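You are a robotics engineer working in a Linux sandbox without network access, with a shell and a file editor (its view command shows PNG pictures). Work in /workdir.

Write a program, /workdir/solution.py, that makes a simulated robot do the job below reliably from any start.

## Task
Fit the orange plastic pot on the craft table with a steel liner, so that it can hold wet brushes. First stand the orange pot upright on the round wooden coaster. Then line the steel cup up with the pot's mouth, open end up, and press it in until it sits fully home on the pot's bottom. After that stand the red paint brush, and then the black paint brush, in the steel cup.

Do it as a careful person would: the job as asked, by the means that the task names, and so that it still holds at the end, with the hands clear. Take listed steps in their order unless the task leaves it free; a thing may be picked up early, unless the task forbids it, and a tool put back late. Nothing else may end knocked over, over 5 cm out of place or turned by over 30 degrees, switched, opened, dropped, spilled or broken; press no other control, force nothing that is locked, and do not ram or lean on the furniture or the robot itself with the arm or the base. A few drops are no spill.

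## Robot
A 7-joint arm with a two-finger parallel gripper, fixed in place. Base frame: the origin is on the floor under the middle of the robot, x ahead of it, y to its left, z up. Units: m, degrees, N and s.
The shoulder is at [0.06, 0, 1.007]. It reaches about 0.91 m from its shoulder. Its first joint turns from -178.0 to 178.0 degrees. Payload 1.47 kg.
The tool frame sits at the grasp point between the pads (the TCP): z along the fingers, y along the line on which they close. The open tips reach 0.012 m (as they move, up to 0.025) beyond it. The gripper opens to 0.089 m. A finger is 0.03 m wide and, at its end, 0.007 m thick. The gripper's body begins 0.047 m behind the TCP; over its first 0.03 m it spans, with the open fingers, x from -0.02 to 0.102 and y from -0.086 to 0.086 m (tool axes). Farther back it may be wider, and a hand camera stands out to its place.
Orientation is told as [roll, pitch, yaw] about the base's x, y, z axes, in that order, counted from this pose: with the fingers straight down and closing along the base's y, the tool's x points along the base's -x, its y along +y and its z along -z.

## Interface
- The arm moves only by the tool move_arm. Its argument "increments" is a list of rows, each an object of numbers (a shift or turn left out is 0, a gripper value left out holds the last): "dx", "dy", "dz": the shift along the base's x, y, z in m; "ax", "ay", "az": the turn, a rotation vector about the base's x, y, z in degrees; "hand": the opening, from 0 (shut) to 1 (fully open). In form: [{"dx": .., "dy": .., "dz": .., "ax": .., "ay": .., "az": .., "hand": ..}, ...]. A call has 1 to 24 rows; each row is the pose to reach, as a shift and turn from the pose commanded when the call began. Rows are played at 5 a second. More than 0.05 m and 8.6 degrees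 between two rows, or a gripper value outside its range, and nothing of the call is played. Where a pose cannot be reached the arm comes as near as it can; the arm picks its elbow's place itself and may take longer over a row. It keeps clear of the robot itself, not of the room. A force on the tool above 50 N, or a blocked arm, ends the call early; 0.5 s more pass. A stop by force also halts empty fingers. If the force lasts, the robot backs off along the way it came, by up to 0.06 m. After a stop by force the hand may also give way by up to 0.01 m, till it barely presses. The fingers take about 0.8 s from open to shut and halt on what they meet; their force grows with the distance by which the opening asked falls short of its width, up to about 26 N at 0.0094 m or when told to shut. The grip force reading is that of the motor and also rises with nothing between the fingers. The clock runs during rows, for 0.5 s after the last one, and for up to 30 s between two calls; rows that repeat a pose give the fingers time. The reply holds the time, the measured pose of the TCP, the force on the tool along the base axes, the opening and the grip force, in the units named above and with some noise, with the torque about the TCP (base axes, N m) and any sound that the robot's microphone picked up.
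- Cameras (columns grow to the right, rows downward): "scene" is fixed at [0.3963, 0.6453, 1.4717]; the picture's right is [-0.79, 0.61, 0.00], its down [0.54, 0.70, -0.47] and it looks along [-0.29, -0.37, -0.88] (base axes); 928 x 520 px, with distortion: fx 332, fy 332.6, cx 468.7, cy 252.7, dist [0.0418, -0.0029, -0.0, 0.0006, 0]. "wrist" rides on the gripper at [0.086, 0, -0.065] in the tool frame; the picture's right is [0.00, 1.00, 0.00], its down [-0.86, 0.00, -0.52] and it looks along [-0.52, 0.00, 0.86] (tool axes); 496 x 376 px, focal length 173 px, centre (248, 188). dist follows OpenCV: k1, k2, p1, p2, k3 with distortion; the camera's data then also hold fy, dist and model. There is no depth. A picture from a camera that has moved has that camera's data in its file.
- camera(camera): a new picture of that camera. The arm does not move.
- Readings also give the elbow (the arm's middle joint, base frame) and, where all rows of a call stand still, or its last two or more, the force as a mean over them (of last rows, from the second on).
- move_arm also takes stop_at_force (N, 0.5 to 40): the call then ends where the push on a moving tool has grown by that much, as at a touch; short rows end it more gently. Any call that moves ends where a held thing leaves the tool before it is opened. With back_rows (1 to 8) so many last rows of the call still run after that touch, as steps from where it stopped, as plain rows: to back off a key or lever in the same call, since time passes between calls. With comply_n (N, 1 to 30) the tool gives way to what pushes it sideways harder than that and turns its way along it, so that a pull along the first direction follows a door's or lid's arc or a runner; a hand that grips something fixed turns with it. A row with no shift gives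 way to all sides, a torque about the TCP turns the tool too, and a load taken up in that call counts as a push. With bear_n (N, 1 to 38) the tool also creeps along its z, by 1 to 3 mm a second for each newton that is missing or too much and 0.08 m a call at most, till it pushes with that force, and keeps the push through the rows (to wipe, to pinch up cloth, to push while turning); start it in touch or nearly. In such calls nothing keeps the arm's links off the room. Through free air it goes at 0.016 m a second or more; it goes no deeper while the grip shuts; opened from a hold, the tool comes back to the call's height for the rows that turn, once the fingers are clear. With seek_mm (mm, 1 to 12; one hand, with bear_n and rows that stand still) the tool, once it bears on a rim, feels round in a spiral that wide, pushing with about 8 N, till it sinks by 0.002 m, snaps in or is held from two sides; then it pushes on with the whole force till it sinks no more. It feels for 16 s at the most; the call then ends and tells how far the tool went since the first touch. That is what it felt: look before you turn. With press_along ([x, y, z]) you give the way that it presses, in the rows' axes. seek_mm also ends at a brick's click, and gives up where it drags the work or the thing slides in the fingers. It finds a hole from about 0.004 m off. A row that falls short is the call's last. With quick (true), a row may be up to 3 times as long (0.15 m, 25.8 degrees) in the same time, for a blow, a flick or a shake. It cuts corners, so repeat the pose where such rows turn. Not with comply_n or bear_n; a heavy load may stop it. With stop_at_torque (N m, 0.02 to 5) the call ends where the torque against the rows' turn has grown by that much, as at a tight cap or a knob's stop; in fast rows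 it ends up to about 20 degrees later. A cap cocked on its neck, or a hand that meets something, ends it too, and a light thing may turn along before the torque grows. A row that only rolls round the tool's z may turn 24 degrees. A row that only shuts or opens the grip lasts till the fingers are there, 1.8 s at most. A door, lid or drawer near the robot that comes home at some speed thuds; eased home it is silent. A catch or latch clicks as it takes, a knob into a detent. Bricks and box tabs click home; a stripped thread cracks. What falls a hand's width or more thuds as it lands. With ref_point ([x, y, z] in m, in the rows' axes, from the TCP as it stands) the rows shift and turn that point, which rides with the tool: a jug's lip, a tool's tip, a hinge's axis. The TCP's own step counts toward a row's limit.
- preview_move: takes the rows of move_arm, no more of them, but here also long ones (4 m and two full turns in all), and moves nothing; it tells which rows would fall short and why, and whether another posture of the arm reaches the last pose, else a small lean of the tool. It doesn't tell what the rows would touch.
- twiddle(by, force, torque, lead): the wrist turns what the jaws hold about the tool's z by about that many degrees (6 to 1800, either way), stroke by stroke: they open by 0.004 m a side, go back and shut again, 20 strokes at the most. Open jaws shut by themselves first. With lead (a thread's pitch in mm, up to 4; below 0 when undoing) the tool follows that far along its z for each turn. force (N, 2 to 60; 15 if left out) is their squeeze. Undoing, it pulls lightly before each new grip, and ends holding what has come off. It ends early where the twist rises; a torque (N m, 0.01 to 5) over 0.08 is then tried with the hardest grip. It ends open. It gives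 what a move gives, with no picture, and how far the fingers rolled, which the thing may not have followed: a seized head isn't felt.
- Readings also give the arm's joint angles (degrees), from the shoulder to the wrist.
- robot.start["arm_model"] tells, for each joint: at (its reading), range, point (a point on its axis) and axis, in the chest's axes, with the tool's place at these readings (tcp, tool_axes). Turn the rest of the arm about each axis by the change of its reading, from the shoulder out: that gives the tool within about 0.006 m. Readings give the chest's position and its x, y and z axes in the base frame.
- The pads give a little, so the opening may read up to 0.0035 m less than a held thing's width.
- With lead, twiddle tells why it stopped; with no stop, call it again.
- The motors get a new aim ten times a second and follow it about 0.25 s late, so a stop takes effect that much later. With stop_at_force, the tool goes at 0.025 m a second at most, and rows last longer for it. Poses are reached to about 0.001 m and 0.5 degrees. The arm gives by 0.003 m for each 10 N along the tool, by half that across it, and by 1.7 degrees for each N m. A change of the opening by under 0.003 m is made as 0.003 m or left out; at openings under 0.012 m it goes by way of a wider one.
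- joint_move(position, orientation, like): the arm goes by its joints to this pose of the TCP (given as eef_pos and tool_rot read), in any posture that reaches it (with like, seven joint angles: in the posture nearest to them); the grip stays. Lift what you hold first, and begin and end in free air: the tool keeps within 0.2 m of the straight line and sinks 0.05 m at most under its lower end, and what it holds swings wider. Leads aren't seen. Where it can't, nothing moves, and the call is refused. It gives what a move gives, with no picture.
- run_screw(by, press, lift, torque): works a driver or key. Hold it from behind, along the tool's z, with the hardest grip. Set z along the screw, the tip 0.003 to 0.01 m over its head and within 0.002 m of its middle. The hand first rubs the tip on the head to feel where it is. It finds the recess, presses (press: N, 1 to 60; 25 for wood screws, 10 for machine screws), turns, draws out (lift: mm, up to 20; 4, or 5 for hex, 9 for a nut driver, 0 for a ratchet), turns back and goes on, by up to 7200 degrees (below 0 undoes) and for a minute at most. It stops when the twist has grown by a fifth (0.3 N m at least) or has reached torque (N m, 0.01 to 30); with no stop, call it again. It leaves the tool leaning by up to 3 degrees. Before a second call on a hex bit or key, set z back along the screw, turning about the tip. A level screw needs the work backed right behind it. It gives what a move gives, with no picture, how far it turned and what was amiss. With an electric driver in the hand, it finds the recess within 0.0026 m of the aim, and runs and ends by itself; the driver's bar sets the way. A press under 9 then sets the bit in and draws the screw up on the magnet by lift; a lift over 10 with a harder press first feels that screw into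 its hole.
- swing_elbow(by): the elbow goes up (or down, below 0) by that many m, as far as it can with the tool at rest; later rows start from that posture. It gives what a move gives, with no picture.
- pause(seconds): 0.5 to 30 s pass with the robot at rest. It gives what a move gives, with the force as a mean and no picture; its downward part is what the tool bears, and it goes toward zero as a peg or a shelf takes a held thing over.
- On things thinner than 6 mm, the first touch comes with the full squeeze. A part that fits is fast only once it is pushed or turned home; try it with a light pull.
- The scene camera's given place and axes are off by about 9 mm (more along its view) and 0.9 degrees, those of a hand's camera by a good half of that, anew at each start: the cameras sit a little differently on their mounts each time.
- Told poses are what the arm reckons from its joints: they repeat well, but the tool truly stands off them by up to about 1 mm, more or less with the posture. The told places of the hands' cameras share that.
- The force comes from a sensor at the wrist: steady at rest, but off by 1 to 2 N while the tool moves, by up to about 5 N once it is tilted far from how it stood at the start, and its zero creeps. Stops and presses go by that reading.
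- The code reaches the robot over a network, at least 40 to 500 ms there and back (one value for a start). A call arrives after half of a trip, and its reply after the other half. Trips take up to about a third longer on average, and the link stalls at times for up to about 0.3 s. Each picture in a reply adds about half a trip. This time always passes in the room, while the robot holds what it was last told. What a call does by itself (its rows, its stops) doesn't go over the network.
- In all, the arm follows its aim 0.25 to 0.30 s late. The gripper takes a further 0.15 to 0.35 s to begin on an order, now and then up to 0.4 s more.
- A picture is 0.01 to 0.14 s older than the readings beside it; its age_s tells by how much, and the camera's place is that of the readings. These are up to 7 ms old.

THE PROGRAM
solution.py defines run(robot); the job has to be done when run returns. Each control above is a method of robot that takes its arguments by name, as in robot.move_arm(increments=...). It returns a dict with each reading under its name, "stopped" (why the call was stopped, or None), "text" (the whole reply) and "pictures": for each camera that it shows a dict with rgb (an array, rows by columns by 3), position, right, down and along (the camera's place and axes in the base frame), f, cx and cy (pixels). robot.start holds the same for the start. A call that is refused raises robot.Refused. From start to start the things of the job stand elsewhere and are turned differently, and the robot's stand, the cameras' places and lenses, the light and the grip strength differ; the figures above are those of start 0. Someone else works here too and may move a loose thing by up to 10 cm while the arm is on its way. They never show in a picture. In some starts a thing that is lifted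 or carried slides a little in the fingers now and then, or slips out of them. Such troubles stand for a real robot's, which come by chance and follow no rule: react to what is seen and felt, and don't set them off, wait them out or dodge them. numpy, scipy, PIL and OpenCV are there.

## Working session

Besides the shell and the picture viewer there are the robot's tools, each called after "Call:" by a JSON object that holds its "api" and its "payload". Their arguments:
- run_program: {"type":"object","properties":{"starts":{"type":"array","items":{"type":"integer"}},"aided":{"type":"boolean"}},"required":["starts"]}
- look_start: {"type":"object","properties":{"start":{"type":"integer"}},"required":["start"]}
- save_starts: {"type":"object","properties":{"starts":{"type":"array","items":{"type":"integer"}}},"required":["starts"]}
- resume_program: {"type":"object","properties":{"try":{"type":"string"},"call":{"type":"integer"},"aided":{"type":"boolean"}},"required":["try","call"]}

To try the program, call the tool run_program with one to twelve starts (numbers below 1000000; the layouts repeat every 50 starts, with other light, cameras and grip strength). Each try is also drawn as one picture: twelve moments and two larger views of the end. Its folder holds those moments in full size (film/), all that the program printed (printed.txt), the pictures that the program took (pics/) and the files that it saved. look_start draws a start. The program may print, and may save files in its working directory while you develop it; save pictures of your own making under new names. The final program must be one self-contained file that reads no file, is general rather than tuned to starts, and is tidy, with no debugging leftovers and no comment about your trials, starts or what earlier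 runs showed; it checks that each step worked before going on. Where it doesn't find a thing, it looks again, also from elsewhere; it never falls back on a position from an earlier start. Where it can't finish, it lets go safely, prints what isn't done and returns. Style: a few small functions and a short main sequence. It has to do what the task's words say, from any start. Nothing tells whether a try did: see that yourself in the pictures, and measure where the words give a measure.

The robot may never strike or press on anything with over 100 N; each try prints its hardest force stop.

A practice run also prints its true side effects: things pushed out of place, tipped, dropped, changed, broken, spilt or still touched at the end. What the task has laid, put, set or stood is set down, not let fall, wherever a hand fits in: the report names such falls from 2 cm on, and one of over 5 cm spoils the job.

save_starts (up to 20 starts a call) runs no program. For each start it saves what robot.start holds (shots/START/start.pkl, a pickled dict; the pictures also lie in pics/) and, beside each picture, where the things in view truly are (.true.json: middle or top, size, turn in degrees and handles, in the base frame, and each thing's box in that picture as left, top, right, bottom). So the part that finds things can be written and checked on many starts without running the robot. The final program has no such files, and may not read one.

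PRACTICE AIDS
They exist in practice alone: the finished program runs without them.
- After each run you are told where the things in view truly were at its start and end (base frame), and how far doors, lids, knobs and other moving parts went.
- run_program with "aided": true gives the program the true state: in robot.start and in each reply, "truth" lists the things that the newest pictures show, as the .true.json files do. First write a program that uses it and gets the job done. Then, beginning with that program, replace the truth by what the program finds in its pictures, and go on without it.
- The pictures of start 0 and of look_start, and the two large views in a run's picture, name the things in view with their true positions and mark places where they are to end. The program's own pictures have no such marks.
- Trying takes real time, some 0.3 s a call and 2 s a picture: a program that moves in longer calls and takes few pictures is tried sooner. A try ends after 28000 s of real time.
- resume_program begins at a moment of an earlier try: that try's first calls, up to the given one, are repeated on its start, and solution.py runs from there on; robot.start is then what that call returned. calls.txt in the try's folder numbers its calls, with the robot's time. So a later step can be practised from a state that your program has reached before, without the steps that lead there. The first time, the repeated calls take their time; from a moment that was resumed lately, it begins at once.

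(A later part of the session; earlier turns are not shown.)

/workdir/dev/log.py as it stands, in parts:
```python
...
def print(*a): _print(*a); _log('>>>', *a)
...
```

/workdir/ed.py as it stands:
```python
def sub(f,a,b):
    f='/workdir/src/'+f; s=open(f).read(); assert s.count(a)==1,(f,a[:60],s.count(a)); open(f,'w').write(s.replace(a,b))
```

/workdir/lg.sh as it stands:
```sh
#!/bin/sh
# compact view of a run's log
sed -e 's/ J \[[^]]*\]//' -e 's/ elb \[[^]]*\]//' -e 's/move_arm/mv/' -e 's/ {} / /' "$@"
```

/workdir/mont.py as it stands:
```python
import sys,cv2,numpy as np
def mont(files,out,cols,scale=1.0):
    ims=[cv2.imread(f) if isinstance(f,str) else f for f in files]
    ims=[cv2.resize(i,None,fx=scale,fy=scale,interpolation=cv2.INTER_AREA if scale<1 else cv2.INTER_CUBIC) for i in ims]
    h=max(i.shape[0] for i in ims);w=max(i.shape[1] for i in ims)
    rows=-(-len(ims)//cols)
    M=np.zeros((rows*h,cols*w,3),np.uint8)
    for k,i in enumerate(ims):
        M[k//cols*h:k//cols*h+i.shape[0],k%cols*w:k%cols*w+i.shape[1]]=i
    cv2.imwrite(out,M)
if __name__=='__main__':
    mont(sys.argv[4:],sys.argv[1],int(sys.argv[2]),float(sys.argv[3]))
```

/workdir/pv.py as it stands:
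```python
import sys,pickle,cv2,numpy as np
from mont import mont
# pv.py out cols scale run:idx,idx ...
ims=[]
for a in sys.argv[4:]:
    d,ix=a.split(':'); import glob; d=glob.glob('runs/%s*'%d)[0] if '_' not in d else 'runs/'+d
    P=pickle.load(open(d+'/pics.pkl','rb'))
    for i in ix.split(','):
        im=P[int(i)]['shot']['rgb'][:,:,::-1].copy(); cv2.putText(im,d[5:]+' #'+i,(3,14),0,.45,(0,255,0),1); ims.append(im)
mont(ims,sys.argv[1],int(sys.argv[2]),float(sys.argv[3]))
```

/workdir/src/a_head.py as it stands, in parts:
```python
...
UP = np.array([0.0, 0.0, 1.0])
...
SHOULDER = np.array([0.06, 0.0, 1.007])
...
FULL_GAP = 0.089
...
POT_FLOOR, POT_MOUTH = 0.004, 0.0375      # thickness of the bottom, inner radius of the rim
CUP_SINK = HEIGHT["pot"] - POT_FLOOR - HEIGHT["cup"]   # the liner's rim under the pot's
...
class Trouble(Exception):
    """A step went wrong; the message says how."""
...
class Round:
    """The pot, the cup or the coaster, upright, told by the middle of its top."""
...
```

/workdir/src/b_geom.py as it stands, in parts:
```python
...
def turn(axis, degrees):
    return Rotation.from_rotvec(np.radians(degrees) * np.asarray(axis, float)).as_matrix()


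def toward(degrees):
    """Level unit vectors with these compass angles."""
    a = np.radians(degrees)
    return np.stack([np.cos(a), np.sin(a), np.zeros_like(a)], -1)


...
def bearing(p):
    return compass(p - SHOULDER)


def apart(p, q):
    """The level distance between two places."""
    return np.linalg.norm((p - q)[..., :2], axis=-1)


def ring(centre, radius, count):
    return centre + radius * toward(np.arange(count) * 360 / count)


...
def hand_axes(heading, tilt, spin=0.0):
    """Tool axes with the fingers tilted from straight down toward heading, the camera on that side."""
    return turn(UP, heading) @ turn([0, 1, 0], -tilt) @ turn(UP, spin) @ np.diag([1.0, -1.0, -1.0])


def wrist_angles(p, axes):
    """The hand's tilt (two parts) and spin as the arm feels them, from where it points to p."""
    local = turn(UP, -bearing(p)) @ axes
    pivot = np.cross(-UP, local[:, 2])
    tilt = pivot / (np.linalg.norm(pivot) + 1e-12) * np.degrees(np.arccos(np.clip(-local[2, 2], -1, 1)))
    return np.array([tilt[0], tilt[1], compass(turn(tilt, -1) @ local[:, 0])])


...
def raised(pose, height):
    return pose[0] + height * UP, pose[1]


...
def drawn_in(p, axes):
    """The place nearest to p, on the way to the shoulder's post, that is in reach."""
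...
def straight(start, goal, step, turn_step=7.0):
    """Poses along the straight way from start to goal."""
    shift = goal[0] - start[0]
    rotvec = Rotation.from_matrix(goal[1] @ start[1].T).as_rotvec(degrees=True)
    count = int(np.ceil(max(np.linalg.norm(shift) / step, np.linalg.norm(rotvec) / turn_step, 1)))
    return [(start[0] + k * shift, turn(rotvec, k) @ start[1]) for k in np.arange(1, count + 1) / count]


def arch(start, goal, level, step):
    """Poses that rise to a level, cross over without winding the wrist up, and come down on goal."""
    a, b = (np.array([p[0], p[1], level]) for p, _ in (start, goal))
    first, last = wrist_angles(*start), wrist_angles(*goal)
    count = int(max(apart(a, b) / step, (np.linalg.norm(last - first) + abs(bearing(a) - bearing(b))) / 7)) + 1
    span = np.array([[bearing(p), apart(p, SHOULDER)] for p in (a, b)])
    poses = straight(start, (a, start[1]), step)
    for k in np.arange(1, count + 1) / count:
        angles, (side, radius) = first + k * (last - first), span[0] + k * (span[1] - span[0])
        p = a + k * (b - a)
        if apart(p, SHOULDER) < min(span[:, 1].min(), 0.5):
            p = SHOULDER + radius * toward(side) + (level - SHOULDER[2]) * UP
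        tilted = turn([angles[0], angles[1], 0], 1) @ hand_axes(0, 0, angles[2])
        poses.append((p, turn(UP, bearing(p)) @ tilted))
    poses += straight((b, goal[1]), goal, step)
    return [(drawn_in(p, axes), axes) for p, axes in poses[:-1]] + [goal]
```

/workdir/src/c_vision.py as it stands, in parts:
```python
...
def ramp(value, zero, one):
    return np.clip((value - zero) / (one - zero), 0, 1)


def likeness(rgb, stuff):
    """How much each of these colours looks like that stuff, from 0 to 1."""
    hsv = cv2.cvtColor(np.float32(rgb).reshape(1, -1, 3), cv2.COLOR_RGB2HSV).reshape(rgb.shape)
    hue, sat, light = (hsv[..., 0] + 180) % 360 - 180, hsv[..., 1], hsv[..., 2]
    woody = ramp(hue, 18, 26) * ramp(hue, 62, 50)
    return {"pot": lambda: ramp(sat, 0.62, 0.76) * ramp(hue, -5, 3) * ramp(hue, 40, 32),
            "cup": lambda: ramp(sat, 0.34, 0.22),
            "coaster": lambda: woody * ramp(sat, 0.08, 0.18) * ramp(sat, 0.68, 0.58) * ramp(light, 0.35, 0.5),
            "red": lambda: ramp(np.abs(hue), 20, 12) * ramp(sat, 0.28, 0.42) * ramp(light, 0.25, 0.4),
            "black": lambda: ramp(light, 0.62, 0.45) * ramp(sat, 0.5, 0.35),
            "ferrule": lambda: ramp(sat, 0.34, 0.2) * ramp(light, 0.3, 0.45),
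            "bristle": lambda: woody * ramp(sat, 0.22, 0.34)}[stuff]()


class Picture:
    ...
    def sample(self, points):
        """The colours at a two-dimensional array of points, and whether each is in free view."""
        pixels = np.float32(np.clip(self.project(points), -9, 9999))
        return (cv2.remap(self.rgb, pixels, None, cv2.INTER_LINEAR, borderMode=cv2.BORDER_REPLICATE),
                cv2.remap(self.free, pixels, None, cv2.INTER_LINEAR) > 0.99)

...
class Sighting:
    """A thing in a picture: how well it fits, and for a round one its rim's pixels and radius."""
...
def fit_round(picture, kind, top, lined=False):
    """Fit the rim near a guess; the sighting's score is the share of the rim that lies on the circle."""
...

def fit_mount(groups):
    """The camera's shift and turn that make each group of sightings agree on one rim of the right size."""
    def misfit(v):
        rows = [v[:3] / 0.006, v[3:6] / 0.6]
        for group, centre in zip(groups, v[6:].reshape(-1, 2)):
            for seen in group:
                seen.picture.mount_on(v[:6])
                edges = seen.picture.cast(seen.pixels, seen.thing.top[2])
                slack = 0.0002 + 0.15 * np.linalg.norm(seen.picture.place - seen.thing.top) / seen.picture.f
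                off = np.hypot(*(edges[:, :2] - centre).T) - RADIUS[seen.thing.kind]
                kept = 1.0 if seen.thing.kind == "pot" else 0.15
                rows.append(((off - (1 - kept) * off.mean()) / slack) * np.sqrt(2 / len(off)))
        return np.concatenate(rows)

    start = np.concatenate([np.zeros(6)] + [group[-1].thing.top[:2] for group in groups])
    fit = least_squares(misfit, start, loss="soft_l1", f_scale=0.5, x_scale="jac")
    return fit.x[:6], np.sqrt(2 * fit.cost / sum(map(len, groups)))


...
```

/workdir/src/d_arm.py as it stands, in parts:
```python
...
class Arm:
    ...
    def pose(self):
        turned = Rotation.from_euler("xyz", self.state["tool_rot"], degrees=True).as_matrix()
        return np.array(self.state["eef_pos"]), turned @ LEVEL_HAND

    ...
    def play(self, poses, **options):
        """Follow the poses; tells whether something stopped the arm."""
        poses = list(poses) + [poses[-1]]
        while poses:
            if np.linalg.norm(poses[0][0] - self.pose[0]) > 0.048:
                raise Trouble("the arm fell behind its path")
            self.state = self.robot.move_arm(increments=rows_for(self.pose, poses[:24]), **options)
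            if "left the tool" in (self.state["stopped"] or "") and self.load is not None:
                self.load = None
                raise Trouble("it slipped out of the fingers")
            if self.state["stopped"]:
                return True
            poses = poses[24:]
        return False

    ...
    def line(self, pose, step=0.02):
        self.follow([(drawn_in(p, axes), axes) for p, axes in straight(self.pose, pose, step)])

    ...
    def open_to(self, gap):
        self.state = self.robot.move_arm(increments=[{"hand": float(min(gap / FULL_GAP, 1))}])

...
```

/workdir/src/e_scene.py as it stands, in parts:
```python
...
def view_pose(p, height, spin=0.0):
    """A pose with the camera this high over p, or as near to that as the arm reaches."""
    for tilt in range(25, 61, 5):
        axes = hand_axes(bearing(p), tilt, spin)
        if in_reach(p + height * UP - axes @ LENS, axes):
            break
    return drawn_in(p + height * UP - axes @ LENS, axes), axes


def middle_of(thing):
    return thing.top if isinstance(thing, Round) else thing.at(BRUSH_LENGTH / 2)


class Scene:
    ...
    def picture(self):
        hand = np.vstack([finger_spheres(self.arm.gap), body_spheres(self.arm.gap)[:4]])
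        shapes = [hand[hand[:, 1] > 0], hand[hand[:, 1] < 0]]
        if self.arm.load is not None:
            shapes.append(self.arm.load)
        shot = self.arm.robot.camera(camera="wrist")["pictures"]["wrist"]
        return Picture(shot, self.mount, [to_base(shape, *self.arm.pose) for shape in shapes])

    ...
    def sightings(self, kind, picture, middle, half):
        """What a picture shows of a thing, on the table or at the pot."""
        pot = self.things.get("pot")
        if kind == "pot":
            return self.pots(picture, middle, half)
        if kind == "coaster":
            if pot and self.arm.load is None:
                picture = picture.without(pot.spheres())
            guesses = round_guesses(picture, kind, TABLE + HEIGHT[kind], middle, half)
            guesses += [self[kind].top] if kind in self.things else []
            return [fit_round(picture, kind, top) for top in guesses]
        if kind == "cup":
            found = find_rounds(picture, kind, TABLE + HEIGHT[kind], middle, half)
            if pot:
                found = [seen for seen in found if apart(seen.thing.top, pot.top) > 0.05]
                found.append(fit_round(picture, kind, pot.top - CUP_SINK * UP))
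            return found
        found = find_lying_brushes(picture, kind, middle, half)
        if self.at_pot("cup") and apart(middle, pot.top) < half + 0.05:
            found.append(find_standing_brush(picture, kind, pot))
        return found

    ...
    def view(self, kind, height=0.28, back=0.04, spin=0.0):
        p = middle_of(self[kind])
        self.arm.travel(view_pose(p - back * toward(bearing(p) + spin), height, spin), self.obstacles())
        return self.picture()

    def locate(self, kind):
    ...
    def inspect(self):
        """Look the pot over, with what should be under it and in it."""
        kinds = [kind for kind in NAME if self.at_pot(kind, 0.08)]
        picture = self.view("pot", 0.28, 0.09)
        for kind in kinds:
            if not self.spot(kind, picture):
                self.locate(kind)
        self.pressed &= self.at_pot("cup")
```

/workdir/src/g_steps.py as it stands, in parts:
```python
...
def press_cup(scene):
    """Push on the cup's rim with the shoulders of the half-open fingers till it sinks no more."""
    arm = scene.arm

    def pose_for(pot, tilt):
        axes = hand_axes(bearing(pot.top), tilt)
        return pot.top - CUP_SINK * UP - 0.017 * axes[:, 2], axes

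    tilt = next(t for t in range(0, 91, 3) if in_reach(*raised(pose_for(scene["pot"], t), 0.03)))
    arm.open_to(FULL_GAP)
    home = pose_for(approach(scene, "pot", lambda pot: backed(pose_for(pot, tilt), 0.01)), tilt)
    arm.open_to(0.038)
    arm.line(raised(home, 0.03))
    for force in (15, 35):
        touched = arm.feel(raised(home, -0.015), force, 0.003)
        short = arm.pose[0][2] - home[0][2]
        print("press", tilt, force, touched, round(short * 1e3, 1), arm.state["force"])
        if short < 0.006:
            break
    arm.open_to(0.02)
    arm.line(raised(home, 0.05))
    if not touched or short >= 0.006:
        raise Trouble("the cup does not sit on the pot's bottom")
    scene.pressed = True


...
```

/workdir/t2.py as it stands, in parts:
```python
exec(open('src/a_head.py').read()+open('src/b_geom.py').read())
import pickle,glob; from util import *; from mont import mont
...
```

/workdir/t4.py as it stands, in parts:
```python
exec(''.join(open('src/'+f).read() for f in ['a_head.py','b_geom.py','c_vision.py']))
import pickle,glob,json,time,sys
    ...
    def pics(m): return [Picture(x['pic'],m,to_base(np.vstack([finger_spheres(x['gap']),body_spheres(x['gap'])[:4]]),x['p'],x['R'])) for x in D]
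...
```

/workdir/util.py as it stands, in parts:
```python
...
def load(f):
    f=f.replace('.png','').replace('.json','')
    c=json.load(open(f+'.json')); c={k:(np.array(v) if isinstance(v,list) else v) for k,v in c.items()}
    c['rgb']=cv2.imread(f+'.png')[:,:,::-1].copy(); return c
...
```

```bash
cd /workdir && grep -n -A200 '>>> press' runs/013_start1/log.txt | ./lg.sh | cut -d- -f2- | cut -c1-180 | head -75; grep -E '>>>|PICT|spot' runs/013_start0/log.txt | sed -n 18,60p | cut -c1-120
```

```text
0.2 [-0.7, -0.5, 1.2]
55 mv 1 t 92.3 [0.5307, 0.5407, 0.8488] gap 0.02 F [0.5, -0.7, 2.4]  
56 mv 4 t 93.9 [0.5277, 0.5401, 0.8965] gap 0.02 F [0.0, 0.0, -0.3]  
57 mv 2 t 94.8 [0.5284, 0.539, 0.8978] gap 0.02 F [-0.1, -0.1, -0.2]  
58 mv 10 t 97.4 [0.438, 0.434, 1.032] gap 0.02 F [0.1, -0.2, 0.1]  
59 PICTURE 14
     spot pot 0.88 [0.5255 0.5466 0.847 ] r40.6  err 0.6
     spot coaster 0.79 [0.5267 0.5345 0.752 ] r53.2  err 2.8
     spot cup 0.84 [0.5259 0.5484 0.831 ] r34.6  err 0.4
60 swing_elbow 0 {'by': 0.2} t 98.5 [0.4381, 0.4341, 1.0318] gap 0.02 F [0.2, -0.1, 0.1]  
61 mv 7 t 100.4 [0.4662, 0.4663, 0.9365] gap 0.02 F [0.2, -0.3, 0.2]  
62 PICTURE 15
     spot coaster 0.89 [0.5267 0.5372 0.752 ] r54.7  err 1.3
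63 mv 6 t 102.3 [0.4668, 0.478, 1.0317] gap 0.02 F [0.1, -0.3, 0.2]  
64 PICTURE 16
     spot pot 0.82 [0.5257 0.5469 0.847 ] r40.6  err 0.3
65 mv 1 t 104.0 [0.4668, 0.478, 1.0316] gap 0.0888 F [0.0, -0.4, 0.1]  
66 mv 10 t 106.6 [0.5185, 0.5378, 0.8833] gap 0.0888 F [-0.2, 0.1, 0.0]  
67 PICTURE 17
     spot pot 0.88 [0.5253 0.5474 0.847 ] r40.5  err 0.8
68 mv 2 t 107.7 [0.5188, 0.5404, 0.8737] gap 0.0888 F [-0.1, 0.1, 0.1]  
69 mv 10 {'stop_at_force': 3} t 110.2 [0.5246, 0.5454, 0.8349] gap 0.0888 F [-0.2, 0.0, 0.0]  
70 mv 1 t 112.1 [0.5245, 0.5455, 0.835] gap 0.0791 F [0.0, -0.1, -0.1]  
71 mv 5 t 113.7 [0.5245, 0.5453, 0.8697] gap 0.0791 F [-0.1, 0.0, -2.2]  
72 mv 6 t 115.5 [0.4982, 0.5045, 0.8589] gap 0.0791 F [0.1, 0.0, -2.0]  
73 PICTURE 18
     near hand pencil cup [-0.003  -0.0003  0.0349] tilt 0
     near hand steel cup [-0.0041 -0.0003  0.0408] tilt 0
     spot coaster 0.67 [0.5278 0.5368 0.752 ] r53.4  err 0.3
74 mv 4 t 116.9 [0.5259, 0.5352, 0.8591] gap 0.0791 F [-0.2, 0.0, -2.0]  
75 mv 12 {'stop_at_force': 3} t 119.7 [0.5265, 0.5353, 0.8351] gap 0.0791 F [-0.3, -0.1, -1.2] stopped in row 11: the force on the tool changed by as much as was asked; the command
76 mv 1 t 120.9 [0.5267, 0.5353, 0.8353] gap 0.0888 F [0.0, 0.0, -0.2]  
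77 mv 4 t 122.2 [0.5207, 0.5285, 0.8846] gap 0.0888 F [-0.1, 0.0, 0.0]  
78 mv 11 t 125.0 [0.4354, 0.4307, 1.0316] gap 0.0888 F [0.2, 0.0, 0.0]  
79 PICTURE 19
     spot pot 0.86 [0.5271 0.5373 0.847 ] r40.7  err 1.2
     spot coaster 0.83 [0.5265 0.5365 0.752 ] r55.0  err 1.6
     spot cup 0.83 [0.5275 0.5389 0.831 ] r34.7  err 1.0
80 swing_elbow 0 {'by': 0.2} t 126.1 [0.4355, 0.4309, 1.0315] gap 0.0888 F [0.1, -0.1, -0.1]  
81 mv 12 t 129.0 [0.4772, 0.2, 0.9297] gap 0.0888 F [0.0, 0.0, 0.0]  
82 PICTURE 20
     spot red 1.00 [0.5641 0.2245 0.7453] r0.0  err 0.5
83 preview every row is in reach
84 mv 1 t 131.5 [0.4773, 0.2003, 0.9301] gap 0.0281 F [0.0, -0.1, 0.1]  
85 mv 16 t 135.2 [0.6059, 0.2025, 0.8156] gap 0.0281 F [-0.4, 0.2, -0.3]  
86 PICTURE 21
     spot red 1.00 [0.5612 0.2275 0.7453] r0.0  err 3.8
87 mv 3 t 136.6 [0.5986, 0.208, 0.7853] gap 0.0281 F [-0.3, 0.2, -0.4]  
88 mv 1 t 137.4 [0.5988, 0.2083, 0.7858] gap 0.0281 F [-0.4, 0.1, -0.4]  
89 mv 13 {'stop_at_force': 3} t 140.4 [0.5961, 0.2087, 0.7675] gap 0.0281 F [-0.7, 0.2, 0.4] stopped in row 12: the force on the tool changed by as much as was asked; the commanded
90 mv 1 t 142.0 [0.5964, 0.2088, 0.7682] gap 0.0113 F [0.0, -0.1, 1.0]  
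91 mv 5 t 143.5 [0.5958, 0.2092, 0.7978] gap 0.0113 F [-0.3, 0.3, -0.7]  
92 PICTURE 22
     near hand paint brush [-0.0316 -0.      0.0277] tilt 33
93 preview every row is in reach
>>> red (0.135, 10, 0, 180) [  8.   7. -49.] [  0. -68.  -0.]
94 mv 24 t 149.1 [0.5563, 0.4362, 1.0286] gap 0.0113 F [0.3, -0.4, 0.2]  
95 mv 9 t 151.4 [0.5382, 0.5483, 1.0081] gap 0.0113 F [0.6, -0.4, 0.5]  
96 PICTURE 23
     near hand paint brush [-0.0311 -0.0005  0.0275] tilt 80
97 mv 24 {'stop_at_force': 2} t 156.9 [0.5373, 0.5492, 0.9151] gap 0.0113 F [0.8, -0.5, 0.5]  
98 mv 6 {'stop_at_force': 2} t 158.7 [0.538, 0.5487, 0.8984] gap 0.0113 F [0.8, -0.4, 0.9] stopped in row 6: the force on the tool changed by as much as was asked; the commanded po
>>> stand True -1.2
99 mv 1 t 160.1 [0.538, 0.5487, 0.8984] gap 0.0308 F [0.8, -0.5, 0.5]  
100 mv 4 t 161.4 [0.5073, 0.5139, 0.9171] gap 0.0308 F [0.8, -0.5, 0.4]  
101 mv 13 t 164.6 [0.4351, 0.4314, 1.0319] gap 0.0308 F [0.1, 0.1, 0.1]  
102 PICTURE 24
     spot pot 0.66 [0.5275 0.5373 0.847 ] r40.7  err 0.8
     spot coaster 0.64 [0.5268 0.5359 0.752 ] r54.5  err 1.6
     spot cup None  
103 mv 5 t 166.3 [0.4679, 0.4702, 1.0158] gap 0.0308 F [-0.1, -0.1, 0.2]  
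104 PICTURE 25
     spot cup None  
105 mv 13 t 169.6 [0.5712, 0.3763, 1.0282] gap 0.0308 F [0.0, -0.1, -0.1]  
106 PICTURE 26
     spot black 0.56 [0.1382 0.6549 0.7453] r0.0  err 3.9
9 PICTURE 3
     spot pot 0.99 [0.1944 0.8139 0.835 ] r39.3  err 2.0
12 PICTURE 4
     spot pot 1.00 [0.1958 0.8166 0.835 ] r39.5  err 4.9
15 PICTURE 5
     spot coaster 0.94 [0.5711 0.3551 0.752 ] r53.1  err 0.9
17 PICTURE 6
     spot pot 1.00 [0.1946 0.8125 0.835 ] r40.2  err 0.7
20 PICTURE 7
     spot pot 0.99 [0.1947 0.8128 0.835 ] r40.0  err 1.1
28 PICTURE 8
     spot coaster 0.80 [0.5702 0.3545 0.752 ] r54.0  err 1.7
34 PICTURE 9
     spot pot 1.00 [0.5702 0.3542 0.847 ] r40.2  err 0.3
     spot coaster 0.76 [0.5714 0.3566 0.752 ] r55.2  err 0.7
37 PICTURE 10
     spot cup 0.98 [0.5644 0.5038 0.815 ] r34.4  err 0.9
40 PICTURE 11
     spot cup 1.00 [0.5642 0.5039 0.815 ] r34.9  err 0.9
47 PICTURE 12
     spot pot 1.00 [0.5702 0.3545 0.847 ] r40.0  err 0.5
54 PICTURE 13
     spot pot 0.84 [0.5702 0.3542 0.847 ] r40.1  err 0.2
>>> press 0 15 True 0.1 [-0.4, -0.1, 1.1]
62 PICTURE 14
     spot pot 0.77 [0.5742 0.3506 0.847 ] r40.5  err 1.0
     spot coaster 0.65 [0.5711 0.3568 0.752 ] r55.1  err 0.8
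     spot cup 0.63 [0.5757 0.3505 0.831 ] r34.5  err 1.6
65 PICTURE 15
     spot red 0.93 [0.3921 0.3337 0.7453] r0.0  err 1.9
69 PICTURE 16
     spot red 1.00 [0.3965 0.3274 0.7453] r0.0  err 5.8
75 PICTURE 17
>>> red (0.135, 10, 0, 180) [-9.  3. 70.] [  0. -68.  -0.]
79 PICTURE 18
>>> stand True -2.2
85 PICTURE 19
     spot pot 0.59 [0.5742 0.3502 0.847 ] r40.5  err 0.9
     spot coaster 0.62 [0.5693 0.3538 0.752 ] r52.2  err 2.8
     spot cup None  
87 PICTURE 20
     spot cup None  
```

```bash
cd /workdir && grep -B9 -A4 '>>> press' runs/013_start1/log.txt | ./lg.sh | cut -c1-330; grep -B6 -A4 '>>> press' runs/013_start0/log.txt | ./lg.sh | cut -c1-130; python3 pv.py m1.png 3 1 013_start1:21,22,23,24,25 013_start0:19
```

```text
47 mv 1 t 80.4 [0.5273, 0.5376, 0.8689] gap 0.0888 F [0.0, 0.1, -0.2]  
48 mv 4 t 81.8 [0.5218, 0.5311, 0.9182] gap 0.0888 F [0.0, 0.0, -0.1]  
49 mv 1 t 82.6 [0.5218, 0.5312, 0.9181] gap 0.0888 F [0.1, 0.1, -0.1]  
50 mv 4 t 83.9 [0.525, 0.5372, 0.9077] gap 0.0888 F [-0.2, 0.0, -0.5]  
51 PICTURE 13
     spot pot 0.95 [0.5292 0.5401 0.847 ] r40.4  err 0.8
52 mv 1 t 85.6 [0.5257, 0.5367, 0.9078] gap 0.0375 F [0.0, 0.1, -0.4]  
53 mv 3 t 86.8 [0.5285, 0.5395, 0.8782] gap 0.0375 F [-0.1, 0.1, -0.5]  
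54 mv 17 {'stop_at_force': 15} t 90.8 [0.5298, 0.5409, 0.8478] gap 0.0375 F [-0.7, -0.5, 1.2] stopped in row 17: the force on the tool changed by as much as was asked; the commanded pose now lies on the row's line, as far along as the tool got 
>>> press 3 15 True -0.2 [-0.7, -0.5, 1.2]
55 mv 1 t 92.3 [0.5307, 0.5407, 0.8488] gap 0.02 F [0.5, -0.7, 2.4]  
56 mv 4 t 93.9 [0.5277, 0.5401, 0.8965] gap 0.02 F [0.0, 0.0, -0.3]  
57 mv 2 t 94.8 [0.5284, 0.539, 0.8978] gap 0.02 F [-0.1, -0.1, -0.2]  
58 mv 10 t 97.4 [0.438, 0.434, 1.032] gap 0.02 F [0.1, -0.2, 0.1]  
53 mv 4 t 114.9 [0.5706, 0.3543, 0.9084] gap 0.0888 F [0.1, -0.3, -0.2]  
54 PICTURE 13
     spot pot 0.84 [0.5702 0.3542 0.847 ] r40.1  err 0.2
55 mv 1 t 117.3 [0.5705, 0.3543, 0.9084] gap 0.0376 F [0.1, -0.3, 0.1]  
56 mv 3 t 118.8 [0.5703, 0.3543, 0.8781] gap 0.0376 F [0.1, -0.1, 0.1]  
57 mv 17 {'stop_at_force': 15} t 123.0 [0.5715, 0.3552, 0.8481] gap 0.038 F [-0.4, -0.1, 1.1] stopped in row 16: the force on the 
>>> press 0 15 True 0.1 [-0.4, -0.1, 1.1]
58 mv 1 t 124.7 [0.5696, 0.3549, 0.8488] gap 0.0199 F [-0.9, 0.4, 2.8]  
59 mv 4 t 126.4 [0.5711, 0.3535, 0.8969] gap 0.0199 F [0.1, -0.5, -0.1]  
60 mv 2 t 127.7 [0.5702, 0.354, 0.8975] gap 0.0199 F [-0.1, -0.4, -0.3]  
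61 mv 11 t 130.8 [0.4544, 0.2743, 1.0314] gap 0.0199 F [0.0, -0.4, 0.2]  
```

View /workdir/m1.png

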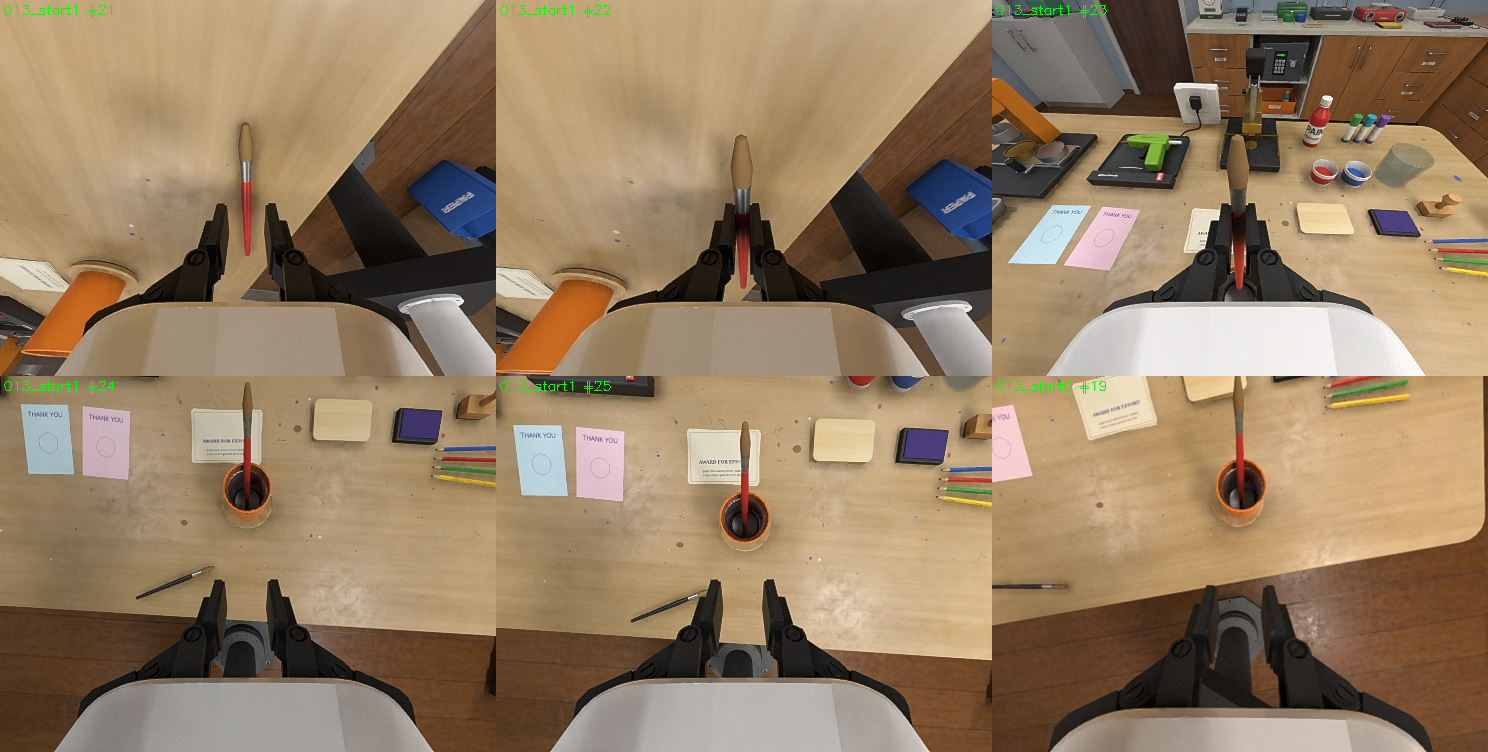

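```bash
cd /workdir && python3 - <<'E'
from ed import sub
sub('c_vision.py','''"cup": lambda: ramp(sat, 0.34, 0.22),''','''"cup": lambda: np.maximum(ramp(sat, 0.34, 0.22), ramp(sat * light, 0.15, 0.09)),''')
sub('c_vision.py','''def fit_mount(groups):''','''def find_liner(picture, pot):
    """The cup as it would sit in the pot, scored by how much of the pot's mouth shows steel."""
    rgb, seen = picture.sample(np.stack([ring(pot.top, k * POT_MOUTH, 24) for k in (0.25, 0.45, 0.65)]))
    score = (likeness(rgb, "cup") * seen).sum() / max(seen.sum(), 36)
    return Sighting(Round("cup", pot.top - CUP_SINK * UP), score, picture)


def fit_mount(groups):''')
sub('e_scene.py','''found.append(fit_round(picture, kind, pot.top - CUP_SINK * UP))''','''found.append(find_liner(picture, pot))''')
sub('e_scene.py','''for tilt in range(25, 61, 5):''','''for tilt in range(30, 61, 5):''')
sub('e_scene.py','''        p = middle_of(self[kind])
''','''        p = middle_of(self[kind])
        if self.arm.gap < 0.08:
            self.arm.open_to(FULL_GAP)
''')
sub('e_scene.py','''self.view("pot", 0.28, 0.09)''','''self.view("pot", 0.3, 0.09)''')
s=open('src/b_geom.py').read()
s=s[:s.index('def arch')]+'''def arch(start, goal, level, step):
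    """Poses that rise to a level, swing round the robot without winding the wrist up, and come down on goal."""
    first, last = (np.array([bearing(p), apart(p, SHOULDER), *wrist_angles(p, axes)]) for p, axes in (start, goal))
    change = last - first
    way = np.hypot(np.radians(change[0]) * max(first[1], last[1]), change[1])
    count = int(max(way / step, (abs(change[0]) + np.linalg.norm(change[2:])) / 7)) + 1
    poses = straight(start, raised(start, level - start[0][2]), step)
    for side, radius, sideways, forward, spin in np.linspace(first, last, count + 1)[1:]:
        poses.append((SHOULDER + radius * toward(side) + (level - SHOULDER[2]) * UP,
                      turn(UP, side) @ turn([sideways, forward, 0], 1) @ hand_axes(0, 0, spin)))
    poses += straight(poses[-1], goal, step)
    return [(drawn_in(p, axes), axes) for p, axes in poses[:-1]] + [goal]


'''
open('src/b_geom.py','w').write(s)
sub('d_arm.py','''        poses = list(poses) + [poses[-1]]
        while poses:
            if np.linalg.norm(poses[0][0] - self.pose[0]) > 0.048:
                raise Trouble("the arm fell behind its path")
''','''        poses = [pose for leg in zip([self.pose] + poses, poses + poses[-1:]) for pose in straight(*leg, 0.04, 7.5)]
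        while poses:
            if len(straight(self.pose, poses[0], 0.049, 8.5)) > 1:
                raise Trouble("the arm fell behind its path")
''')
sub('g_steps.py','''    arm.open_to(0.02)
    arm.line(raised(home, 0.05))''','''    arm.line(raised(arm.pose, 0.004))
    arm.open_to(0.02)
    arm.line(raised(home, 0.05))''')
E
./build.sh
```

```text
1106 solution.py
```

Call:
{"api": "run_program", "payload": {"starts": [0,2,3,4,5,6], "aided": true}}

```text
start 0: the program ran to its end; ended at 938 s after 348 calls; force stops 0; side effects: none; picture: runs/014_start0/film.png
truly, at the start (base frame, m): pencil cup middle [0.194, 0.812, 0.788], turned -16.0 degrees; wooden coaster middle [0.571, 0.356, 0.746], turned -137.0 degrees; steel cup middle [0.564, 0.503, 0.778], turned -50.0 degrees; paint brush middle [0.393, 0.332, 0.745], turned 120.0 degrees; paint brush middle [0.138, 0.651, 0.745], turned -55.0 degrees
truly, at the end (base frame, m): pencil cup middle [0.572, 0.356, 0.8], turned -62.0 degrees; wooden coaster middle [0.571, 0.356, 0.746], turned -137.0 degrees; steel cup middle [0.572, 0.357, 0.794], turned -61.0 degrees; paint brush middle [0.598, 0.374, 0.859], turned 38.0 degrees; paint brush middle [0.138, 0.651, 0.745], turned -55.0 degrees
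truly, parts that move: badge press ram slides from 0 (shut) to 50 (open) mm: 0 at the start, 0 to 0 on the way, 0 at the end; glue gun stand switch turns from -12 (shut) to 12 (open) degrees: -12 at the start, -12 to -12 on the way, -12 at the end; glue gun trigger slides from 0 (shut) to 12 (open) mm: -0 at the start, -0 to -0 on the way, -0 at the end
press 0 15 True -0.1 [-0.1, 0.0, 1.0]
red (0.135, 10, 0, 180) [-9.  3. 70.] [  0. -68.  -0.]
stand True -1.1
Trying to stand the red brush in the cup: the arm fell behind its path.
Trying to stand the red brush in the cup: the arm fell behind its path.
Trying to stand the red brush in the cup: the arm fell behind its path.
Trying to stand the red brush in the cup: the arm fell behind its path.
Trying to stand the red brush in the cup: the arm fell behind its path.
Trying to stand the red brush in the cup: the arm fell behind its path.
Trying to stand the red brush in the cup: the arm fell behind its path.
Trying to stand the red brush in the cup: the arm fell behind its path.
Trying to stand the red brush in the cup: the arm fell behind its path.
Trying to stand the red brush in the cup: the arm fell behind its path.
Trying to stand the red brush in the cup: the arm fell behind its path.
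Not done: stand the red brush in the cup; stand the black brush in the cup.

start 2: the program ran to its end; ended at 651 s after 303 calls; force stops 0; side effects: none; picture: runs/014_start2/film.png
truly, at the start (base frame, m): pencil cup middle [0.276, 0.732, 0.788], turned 113.0 degrees; wooden coaster middle [0.477, 0.485, 0.746], turned -38.0 degrees; steel cup middle [0.58, 0.373, 0.778], turned -111.0 degrees; paint brush middle [0.325, 0.469, 0.745], turned 124.0 degrees; paint brush middle [0.17, 0.669, 0.745], turned -67.0 degrees
truly, at the end (base frame, m): pencil cup middle [0.479, 0.484, 0.8], turned 81.0 degrees; wooden coaster middle [0.477, 0.485, 0.746], turned -38.0 degrees; steel cup middle [0.478, 0.483, 0.794], turned -101.0 degrees; paint brush middle [0.495, 0.51, 0.848], turned 53.0 degrees; paint brush middle [0.505, 0.462, 0.856], turned -40.0 degrees
truly, parts that move: glue gun stand switch turns from -12 (shut) to 12 (open) degrees: -12 at the start, -12 to -12 on the way, -12 at the end; glue gun trigger slides from 0 (shut) to 12 (open) mm: -0 at the start, -0 to -0 on the way, -0 at the end
Trying to stand the pot on the coaster: the orange pot has been moved.
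press 0 15 True -0.4 [0.2, 0.1, 2.0]
red (0.135, 10, 0, 180) [-9.  5. 60.] [  0. -68.   0.]
stand False -3.4
Trying to stand the black brush in the cup: the black brush is no longer in its place.
Trying to stand the black brush in the cup: the black brush is no longer in its place.
Trying to stand the black brush in the cup: the black brush is no longer in its place.
black (0.135, 30, 0, 0) [ 17. -25.  35.] [-19. -51. 147.]
stand True 3.8
Trying to stand the black brush in the cup: the arm fell behind its path.
Trying to stand the black brush in the cup: the arm fell behind its path.
Trying to stand the black brush in the cup: the arm fell behind its path.
Trying to stand the black brush in the cup: the arm fell behind its path.
Trying to stand the black brush in the cup: the arm fell behind its path.
Trying to stand the black brush in the cup: the arm fell behind its path.
Not done: stand the black brush in the cup.

start 3: the program ran to its end; ended at 799 s after 384 calls; force stops 0; side effects: steel cup tipped; steel cup was not pressed home; picture: runs/014_start3/film.png
truly, at the start (base frame, m): pencil cup middle [0.185, 0.782, 0.788], turned -72.0 degrees; wooden coaster middle [0.521, 0.598, 0.746], turned 13.0 degrees; steel cup middle [0.733, 0.402, 0.778], turned 121.0 degrees; paint brush middle [0.606, 0.216, 0.745], turned -6.0 degrees; paint brush middle [0.422, 0.692, 0.745], turned 65.0 degrees
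truly, at the end (base frame, m): pencil cup middle [0.522, 0.598, 0.8], turned -101.0 degrees; wooden coaster middle [0.521, 0.598, 0.746], turned 13.0 degrees; steel cup middle [0.633, 0.407, 0.772], turned -161.0 degrees; paint brush middle [0.606, 0.216, 0.745], turned -6.0 degrees; paint brush middle [0.422, 0.692, 0.745], turned 65.0 degrees
truly, parts that move: glue gun stand switch turns from -12 (shut) to 12 (open) degrees: -12 at the start, -12 to -12 on the way, -12 at the end; seal press ram slides from 0 (shut) to 60 (open) mm: 0 at the start, 0 to 0 on the way, 0 at the end; seal press die slides from 0 (shut) to 24 (open) mm: -0 at the start, -0 to -0 on the way, -0 at the end
Trying to press the cup into the pot: it slipped out of the fingers.
Trying to press the cup into the pot: the steel cup is not to be found.
Trying to press the cup into the pot: the steel cup is not to be found.
Trying to press the cup into the pot: the steel cup is not to be found.
Trying to press the cup into the pot: the steel cup is not to be found.
Trying to press the cup into the pot: the steel cup is not to be found.
Trying to press the cup into the pot: the steel cup is not to be found.
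Trying to press the cup into the pot: the steel cup is not to be found.
Trying to press the cup into the pot: the steel cup is not to be found.
Trying to press the cup into the pot: the steel cup is not to be found.
Trying to press the cup into the pot: the steel cup is not to be found.
Trying to press the cup into the pot: the steel cup is not to be found.
Trying to press the cup into the pot: the steel cup is not to be found.
Not done: press the cup into the pot; stand the red brush in the cup; stand the black brush in the cup.

start 4: the program ran to its end; ended at 411 s after 202 calls; force stops 0; side effects: none; picture: runs/014_start4/film.png
truly, at the start (base frame, m): pencil cup middle [0.11, 0.747, 0.788], turned 32.0 degrees; wooden coaster middle [0.373, 0.581, 0.746], turned -7.0 degrees; steel cup middle [0.463, 0.38, 0.778], turned 105.0 degrees; paint brush middle [0.459, 0.244, 0.745], turned 137.0 degrees; paint brush middle [0.213, 0.548, 0.745], turned -30.0 degrees
truly, at the end (base frame, m): pencil cup middle [0.375, 0.586, 0.8], turned 7.0 degrees; wooden coaster middle [0.373, 0.581, 0.746], turned -7.0 degrees; steel cup middle [0.375, 0.586, 0.794], turned 123.0 degrees; paint brush middle [0.389, 0.613, 0.848], turned 65.0 degrees; paint brush middle [0.213, 0.548, 0.745], turned -30.0 degrees; greeting card middle [0.382, 0.834, 0.74], turned -47.0 degrees; award card middle [0.587, 0.672, 0.742], turned -41.0 degrees; award card middle [0.587, 0.672, 0.741], turned -43.0 degrees; award card middle [0.587, 0.672, 0.74], turned -45.0 degrees; greeting card middle [0.293, 0.923, 0.74], turned -42.0 degrees
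truly, parts that move: glue gun stand switch turns from -12 (shut) to 12 (open) degrees: -12 at the start, -12 to -12 on the way, -12 at the end
press 0 15 True -0.3 [0.2, -0.2, 0.9]
red (0.135, 20, 0, 180) [-20.  -3. 100.] [  0. -58.   0.]
stand False -3.9
Trying to stand the black brush in the cup: the black brush is no longer in its place.
Trying to stand the black brush in the cup: the black brush is no longer in its place.
Trying to stand the black brush in the cup: the black brush is no longer in its place.
Trying to stand the black brush in the cup: the black brush is no longer in its place.
Trying to stand the black brush in the cup: the black brush is no longer in its place.
Trying to stand the black brush in the cup: the black brush is no longer in its place.
Trying to stand the black brush in the cup: the black brush is no longer in its place.
Trying to stand the black brush in the cup: the black brush is no longer in its place.
Trying to stand the black brush in the cup: the black brush is no longer in its place.
Trying to stand the black brush in the cup: the black brush is no longer in its place.
Trying to stand the black brush in the cup: the black brush is no longer in its place.
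Not done: stand the black brush in the cup.

start 5: the program ran to its end; ended at 830 s after 370 calls; force stops 0; side effects: none; picture: runs/014_start5/film.png
truly, at the start (base frame, m): pencil cup middle [0.064, 0.711, 0.788], turned 37.0 degrees; wooden coaster middle [0.363, 0.538, 0.746], turned 66.0 degrees; steel cup middle [0.598, 0.304, 0.778], turned 79.0 degrees; paint brush middle [0.348, 0.28, 0.745], turned 136.0 degrees; paint brush middle [0.145, 0.644, 0.745], turned 54.0 degrees
truly, at the end (base frame, m): pencil cup middle [0.363, 0.539, 0.8], turned 9.0 degrees; wooden coaster middle [0.363, 0.538, 0.746], turned 66.0 degrees; steel cup middle [0.364, 0.541, 0.794], turned 112.0 degrees; paint brush middle [0.38, 0.567, 0.859], turned 63.0 degrees; paint brush middle [0.145, 0.644, 0.745], turned 54.0 degrees
truly, parts that move: glue gun stand switch turns from -12 (shut) to 12 (open) degrees: -12 at the start, -12 to -12 on the way, -12 at the end
Trying to stand the pot on the coaster: it slipped out of the fingers.
press 0 15 True -0.5 [-0.5, -0.7, 1.6]
red (0.135, 20, 0, 180) [-20.   1.  86.] [ -0. -58.   0.]
stand True -3.1
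Trying to stand the red brush in the cup: the red brush is not to be found.
Trying to stand the red brush in the cup: the red brush is not to be found.
Trying to stand the red brush in the cup: the red brush is not to be found.
Trying to stand the red brush in the cup: the red brush is not to be found.
Trying to stand the red brush in the cup: the red brush is not to be found.
Trying to stand the red brush in the cup: the red brush is not to be found.
Trying to stand the red brush in the cup: the red brush is not to be found.
Trying to stand the red brush in the cup: the red brush is not to be found.
Trying to stand the red brush in the cup: the red brush is not to be found.
Trying to stand the red brush in the cup: the red brush is not to be found.
Not done: stand the red brush in the cup; stand the black brush in the cup.

start 6: the program ran to its end; ended at 57 s after 41 calls; force stops 0; side effects: none; picture: runs/014_start6/film.png
truly, at the start (base frame, m): pencil cup middle [0.368, 0.387, 0.788], turned 43.0 degrees; wooden coaster middle [0.267, 0.619, 0.746], turned -47.0 degrees; steel cup middle [0.654, 0.336, 0.778], turned 85.0 degrees; paint brush middle [0.496, 0.264, 0.745], turned -25.0 degrees; paint brush middle [0.433, 0.619, 0.745], turned -63.0 degrees
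truly, at the end (base frame, m): pencil cup middle [0.368, 0.387, 0.788], turned 43.0 degrees; wooden coaster middle [0.267, 0.619, 0.746], turned -47.0 degrees; steel cup middle [0.654, 0.336, 0.778], turned 85.0 degrees; paint brush middle [0.496, 0.264, 0.745], turned -25.0 degrees; paint brush middle [0.433, 0.619, 0.745], turned -63.0 degrees
Trying to stand the pot on the coaster: the arm fell behind its path.
Trying to stand the pot on the coaster: it found no way there; nothing moved.
Trying to stand the pot on the coaster: it found no way there; nothing moved.
Trying to stand the pot on the coaster: it found no way there; nothing moved.
Trying to stand the pot on the coaster: it found no way there; nothing moved.
Trying to stand the pot on the coaster: it found no way there; nothing moved.
Trying to stand the pot on the coaster: it found no way there; nothing moved.
Trying to stand the pot on the coaster: it found no way there; nothing moved.
Trying to stand the pot on the coaster: it found no way there; nothing moved.
Trying to stand the pot on the coaster: it found no way there; nothing moved.
Trying to stand the pot on the coaster: it found no way there; nothing moved.
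Trying to stand the pot on the coaster: it found no way there; nothing moved.
Trying to stand the pot on the coaster: it found no way there; nothing moved.
Trying to stand the pot on the coaster: it found no way there; nothing moved.
Not done: stand the pot on the coaster; press the cup into the pot; stand the red brush in the cup; stand the black brush in the cup.
```

```bash
cd /workdir && echo S6; head -14 runs/014_start6/log.txt | grep -v spot | cut -c1-300; echo S3; grep -B9 -A4 'slipped' runs/014_start3/log.txt | ./lg.sh | cut -c1-260; echo S5;  grep -B7 -A8 'slipped' runs/014_start5/log.txt | ./lg.sh | cut -c1-260; python3 - <<'E'
import pickle
for s in (0,2,4,5):
    P=pickle.load(open(f'runs/014_start{s}/pics.pkl','rb'))
    for i,p in enumerate(P):
        B=[t for t in p['truth'] if t['name']=='paint brush' and t['centre'][2]>.8]
        if B and p['load'] is None: print(s,i,B); break
E
```

```text
S6
1 joint_move 0 {} t 3.5 [0.5518, 0.1682, 1.0367] gap 0.0888 F [-0.2, 0.3, 0.4] J [19.5, -12.2, -0.6, 130.7, -0.4, 30.5, 0.3] elb [0.05, -0.0041, 1.3041]  
2 move_arm 8 {} t 5.8 [0.58, -0.0002, 1.0372] gap 0.0888 F [0.0, 0.2, 0.1] J [8.9, -12.3, -8.6, 130.6, -3.4, 30.6, 2.4] elb [0.0501, -0.0102, 1.3041]  
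3 PICTURE 0
4 move_arm 13 {} t 10.0 [0.4863, 0.2987, 1.0373] gap 0.0888 F [-0.1, 0.0, 0.1] J [26.8, -12.2, 8.0, 130.4, 2.5, 30.7, -1.7] elb [0.047, 0.002, 1.304]  
5 PICTURE 1
S3
36 mv 1 t 67.0 [0.6521, 0.3648, 0.9958] gap 0.0889 F [-0.4, 0.9, 0.2]  
37 mv 8 t 69.2 [0.7115, 0.39, 0.8673] gap 0.0889 F [-0.3, 0.4, 0.1]  
38 PICTURE 11
     spot cup 1.00 [0.7316 0.402  0.815 ] r34.9  err 1.4
39 mv 3 t 70.7 [0.7191, 0.3944, 0.8426] gap 0.0889 F [-0.4, 0.5, 0.1]  
40 mv 6 {'stop_at_force': 3} t 72.5 [0.7265, 0.3992, 0.8207] gap 0.0889 F [-0.3, 0.3, 0.2]  
41 mv 1 t 74.2 [0.7266, 0.3992, 0.8209] gap 0.0697 F [-0.3, 0.3, 0.3]  
42 mv 5 t 75.9 [0.7265, 0.3991, 0.8555] gap 0.0697 F [-0.3, 0.7, -0.6]  
43 mv 23 t 80.0 [0.5667, 0.5019, 0.9471] gap 0.0 F [-0.2, 0.8, -0.3] stopped in row 16: the held thing left the tool; the commanded pose is now the measured one ['heard: thud']
>>> Trying to press the cup into the pot: it slipped out of the fingers.
44 mv 5 t 81.6 [0.5597, 0.4943, 1.0253] gap 0.0 F [-0.2, 0.8, 0.1]  
45 mv 1 t 83.5 [0.5591, 0.4951, 1.0253] gap 0.0889 F [-0.1, 0.6, 0.0]  
46 mv 7 t 85.5 [0.4426, 0.4922, 1.0474] gap 0.0889 F [0.0, 1.2, 0.5]  
47 PICTURE 12
S5
19 mv 11 t 44.3 [0.0649, 0.7041, 0.8718] gap 0.0889 F [0.2, 0.0, -0.2]  
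20 PICTURE 7
     spot pot 1.00 [0.0648 0.7101 0.835 ] r40.1  err 1.2
21 mv 2 t 46.3 [0.0643, 0.7051, 0.8626] gap 0.0889 F [-0.2, -0.1, -0.1]  
22 mv 10 {'stop_at_force': 3} t 49.2 [0.0644, 0.7094, 0.8221] gap 0.0889 F [-0.1, -0.6, -0.3]  
23 mv 1 t 51.2 [0.0645, 0.7094, 0.8223] gap 0.0775 F [-0.2, -0.3, -0.4]  
24 mv 5 t 53.1 [0.0646, 0.7086, 0.8577] gap 0.0661 F [-0.1, -0.5, 0.1] stopped in row 5: the held thing left the tool; the commanded pose is now the measured one 
>>> Trying to stand the pot on the coaster: it slipped out of the fingers.
25 mv 5 t 55.0 [0.0647, 0.7061, 0.9379] gap 0.0 F [-0.1, -0.4, 0.0]  
26 mv 1 t 57.1 [0.0648, 0.7061, 0.9377] gap 0.0889 F [-0.2, -0.6, 0.1]  
27 mv 9 t 59.8 [0.0642, 0.5778, 1.0355] gap 0.0889 F [0.6, -1.1, -0.4]  
28 PICTURE 8
     spot pot 1.00 [0.0327 0.7121 0.835 ] r40.1  err 1.2
29 swing_elbow 0 {'by': 0.2} t 61.5 [0.0641, 0.578, 1.0354] gap 0.0889 F [0.8, -1.1, -0.5]  
30 mv 14 t 65.2 [0.3232, 0.4654, 0.9331] gap 0.0889 F [1.0, -0.4, 0.0]  
31 PICTURE 9
0 19 [{'name': 'paint brush', 'centre': [0.598, 0.374, 0.859], 'size': [0.2, 0.013, 0.011], 'yaw': 38.0, 'tilt': 79, 'foot_top_z': [0.76, 0.958]}]
2 23 [{'name': 'paint brush', 'centre': [0.497, 0.508, 0.848], 'size': [0.2, 0.013, 0.011], 'yaw': 53.0, 'tilt': 75, 'foot_top_z': [0.759, 0.937]}]
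4 19 [{'name': 'paint brush', 'centre': [0.389, 0.613, 0.848], 'size': [0.2, 0.013, 0.011], 'yaw': 65.0, 'tilt': 59, 'foot_top_z': [0.76, 0.937]}]
5 23 [{'name': 'paint brush', 'centre': [0.38, 0.567, 0.859], 'size': [0.2, 0.013, 0.011], 'yaw': 63.0, 'tilt': 80, 'foot_top_z': [0.76, 0.959]}]
```

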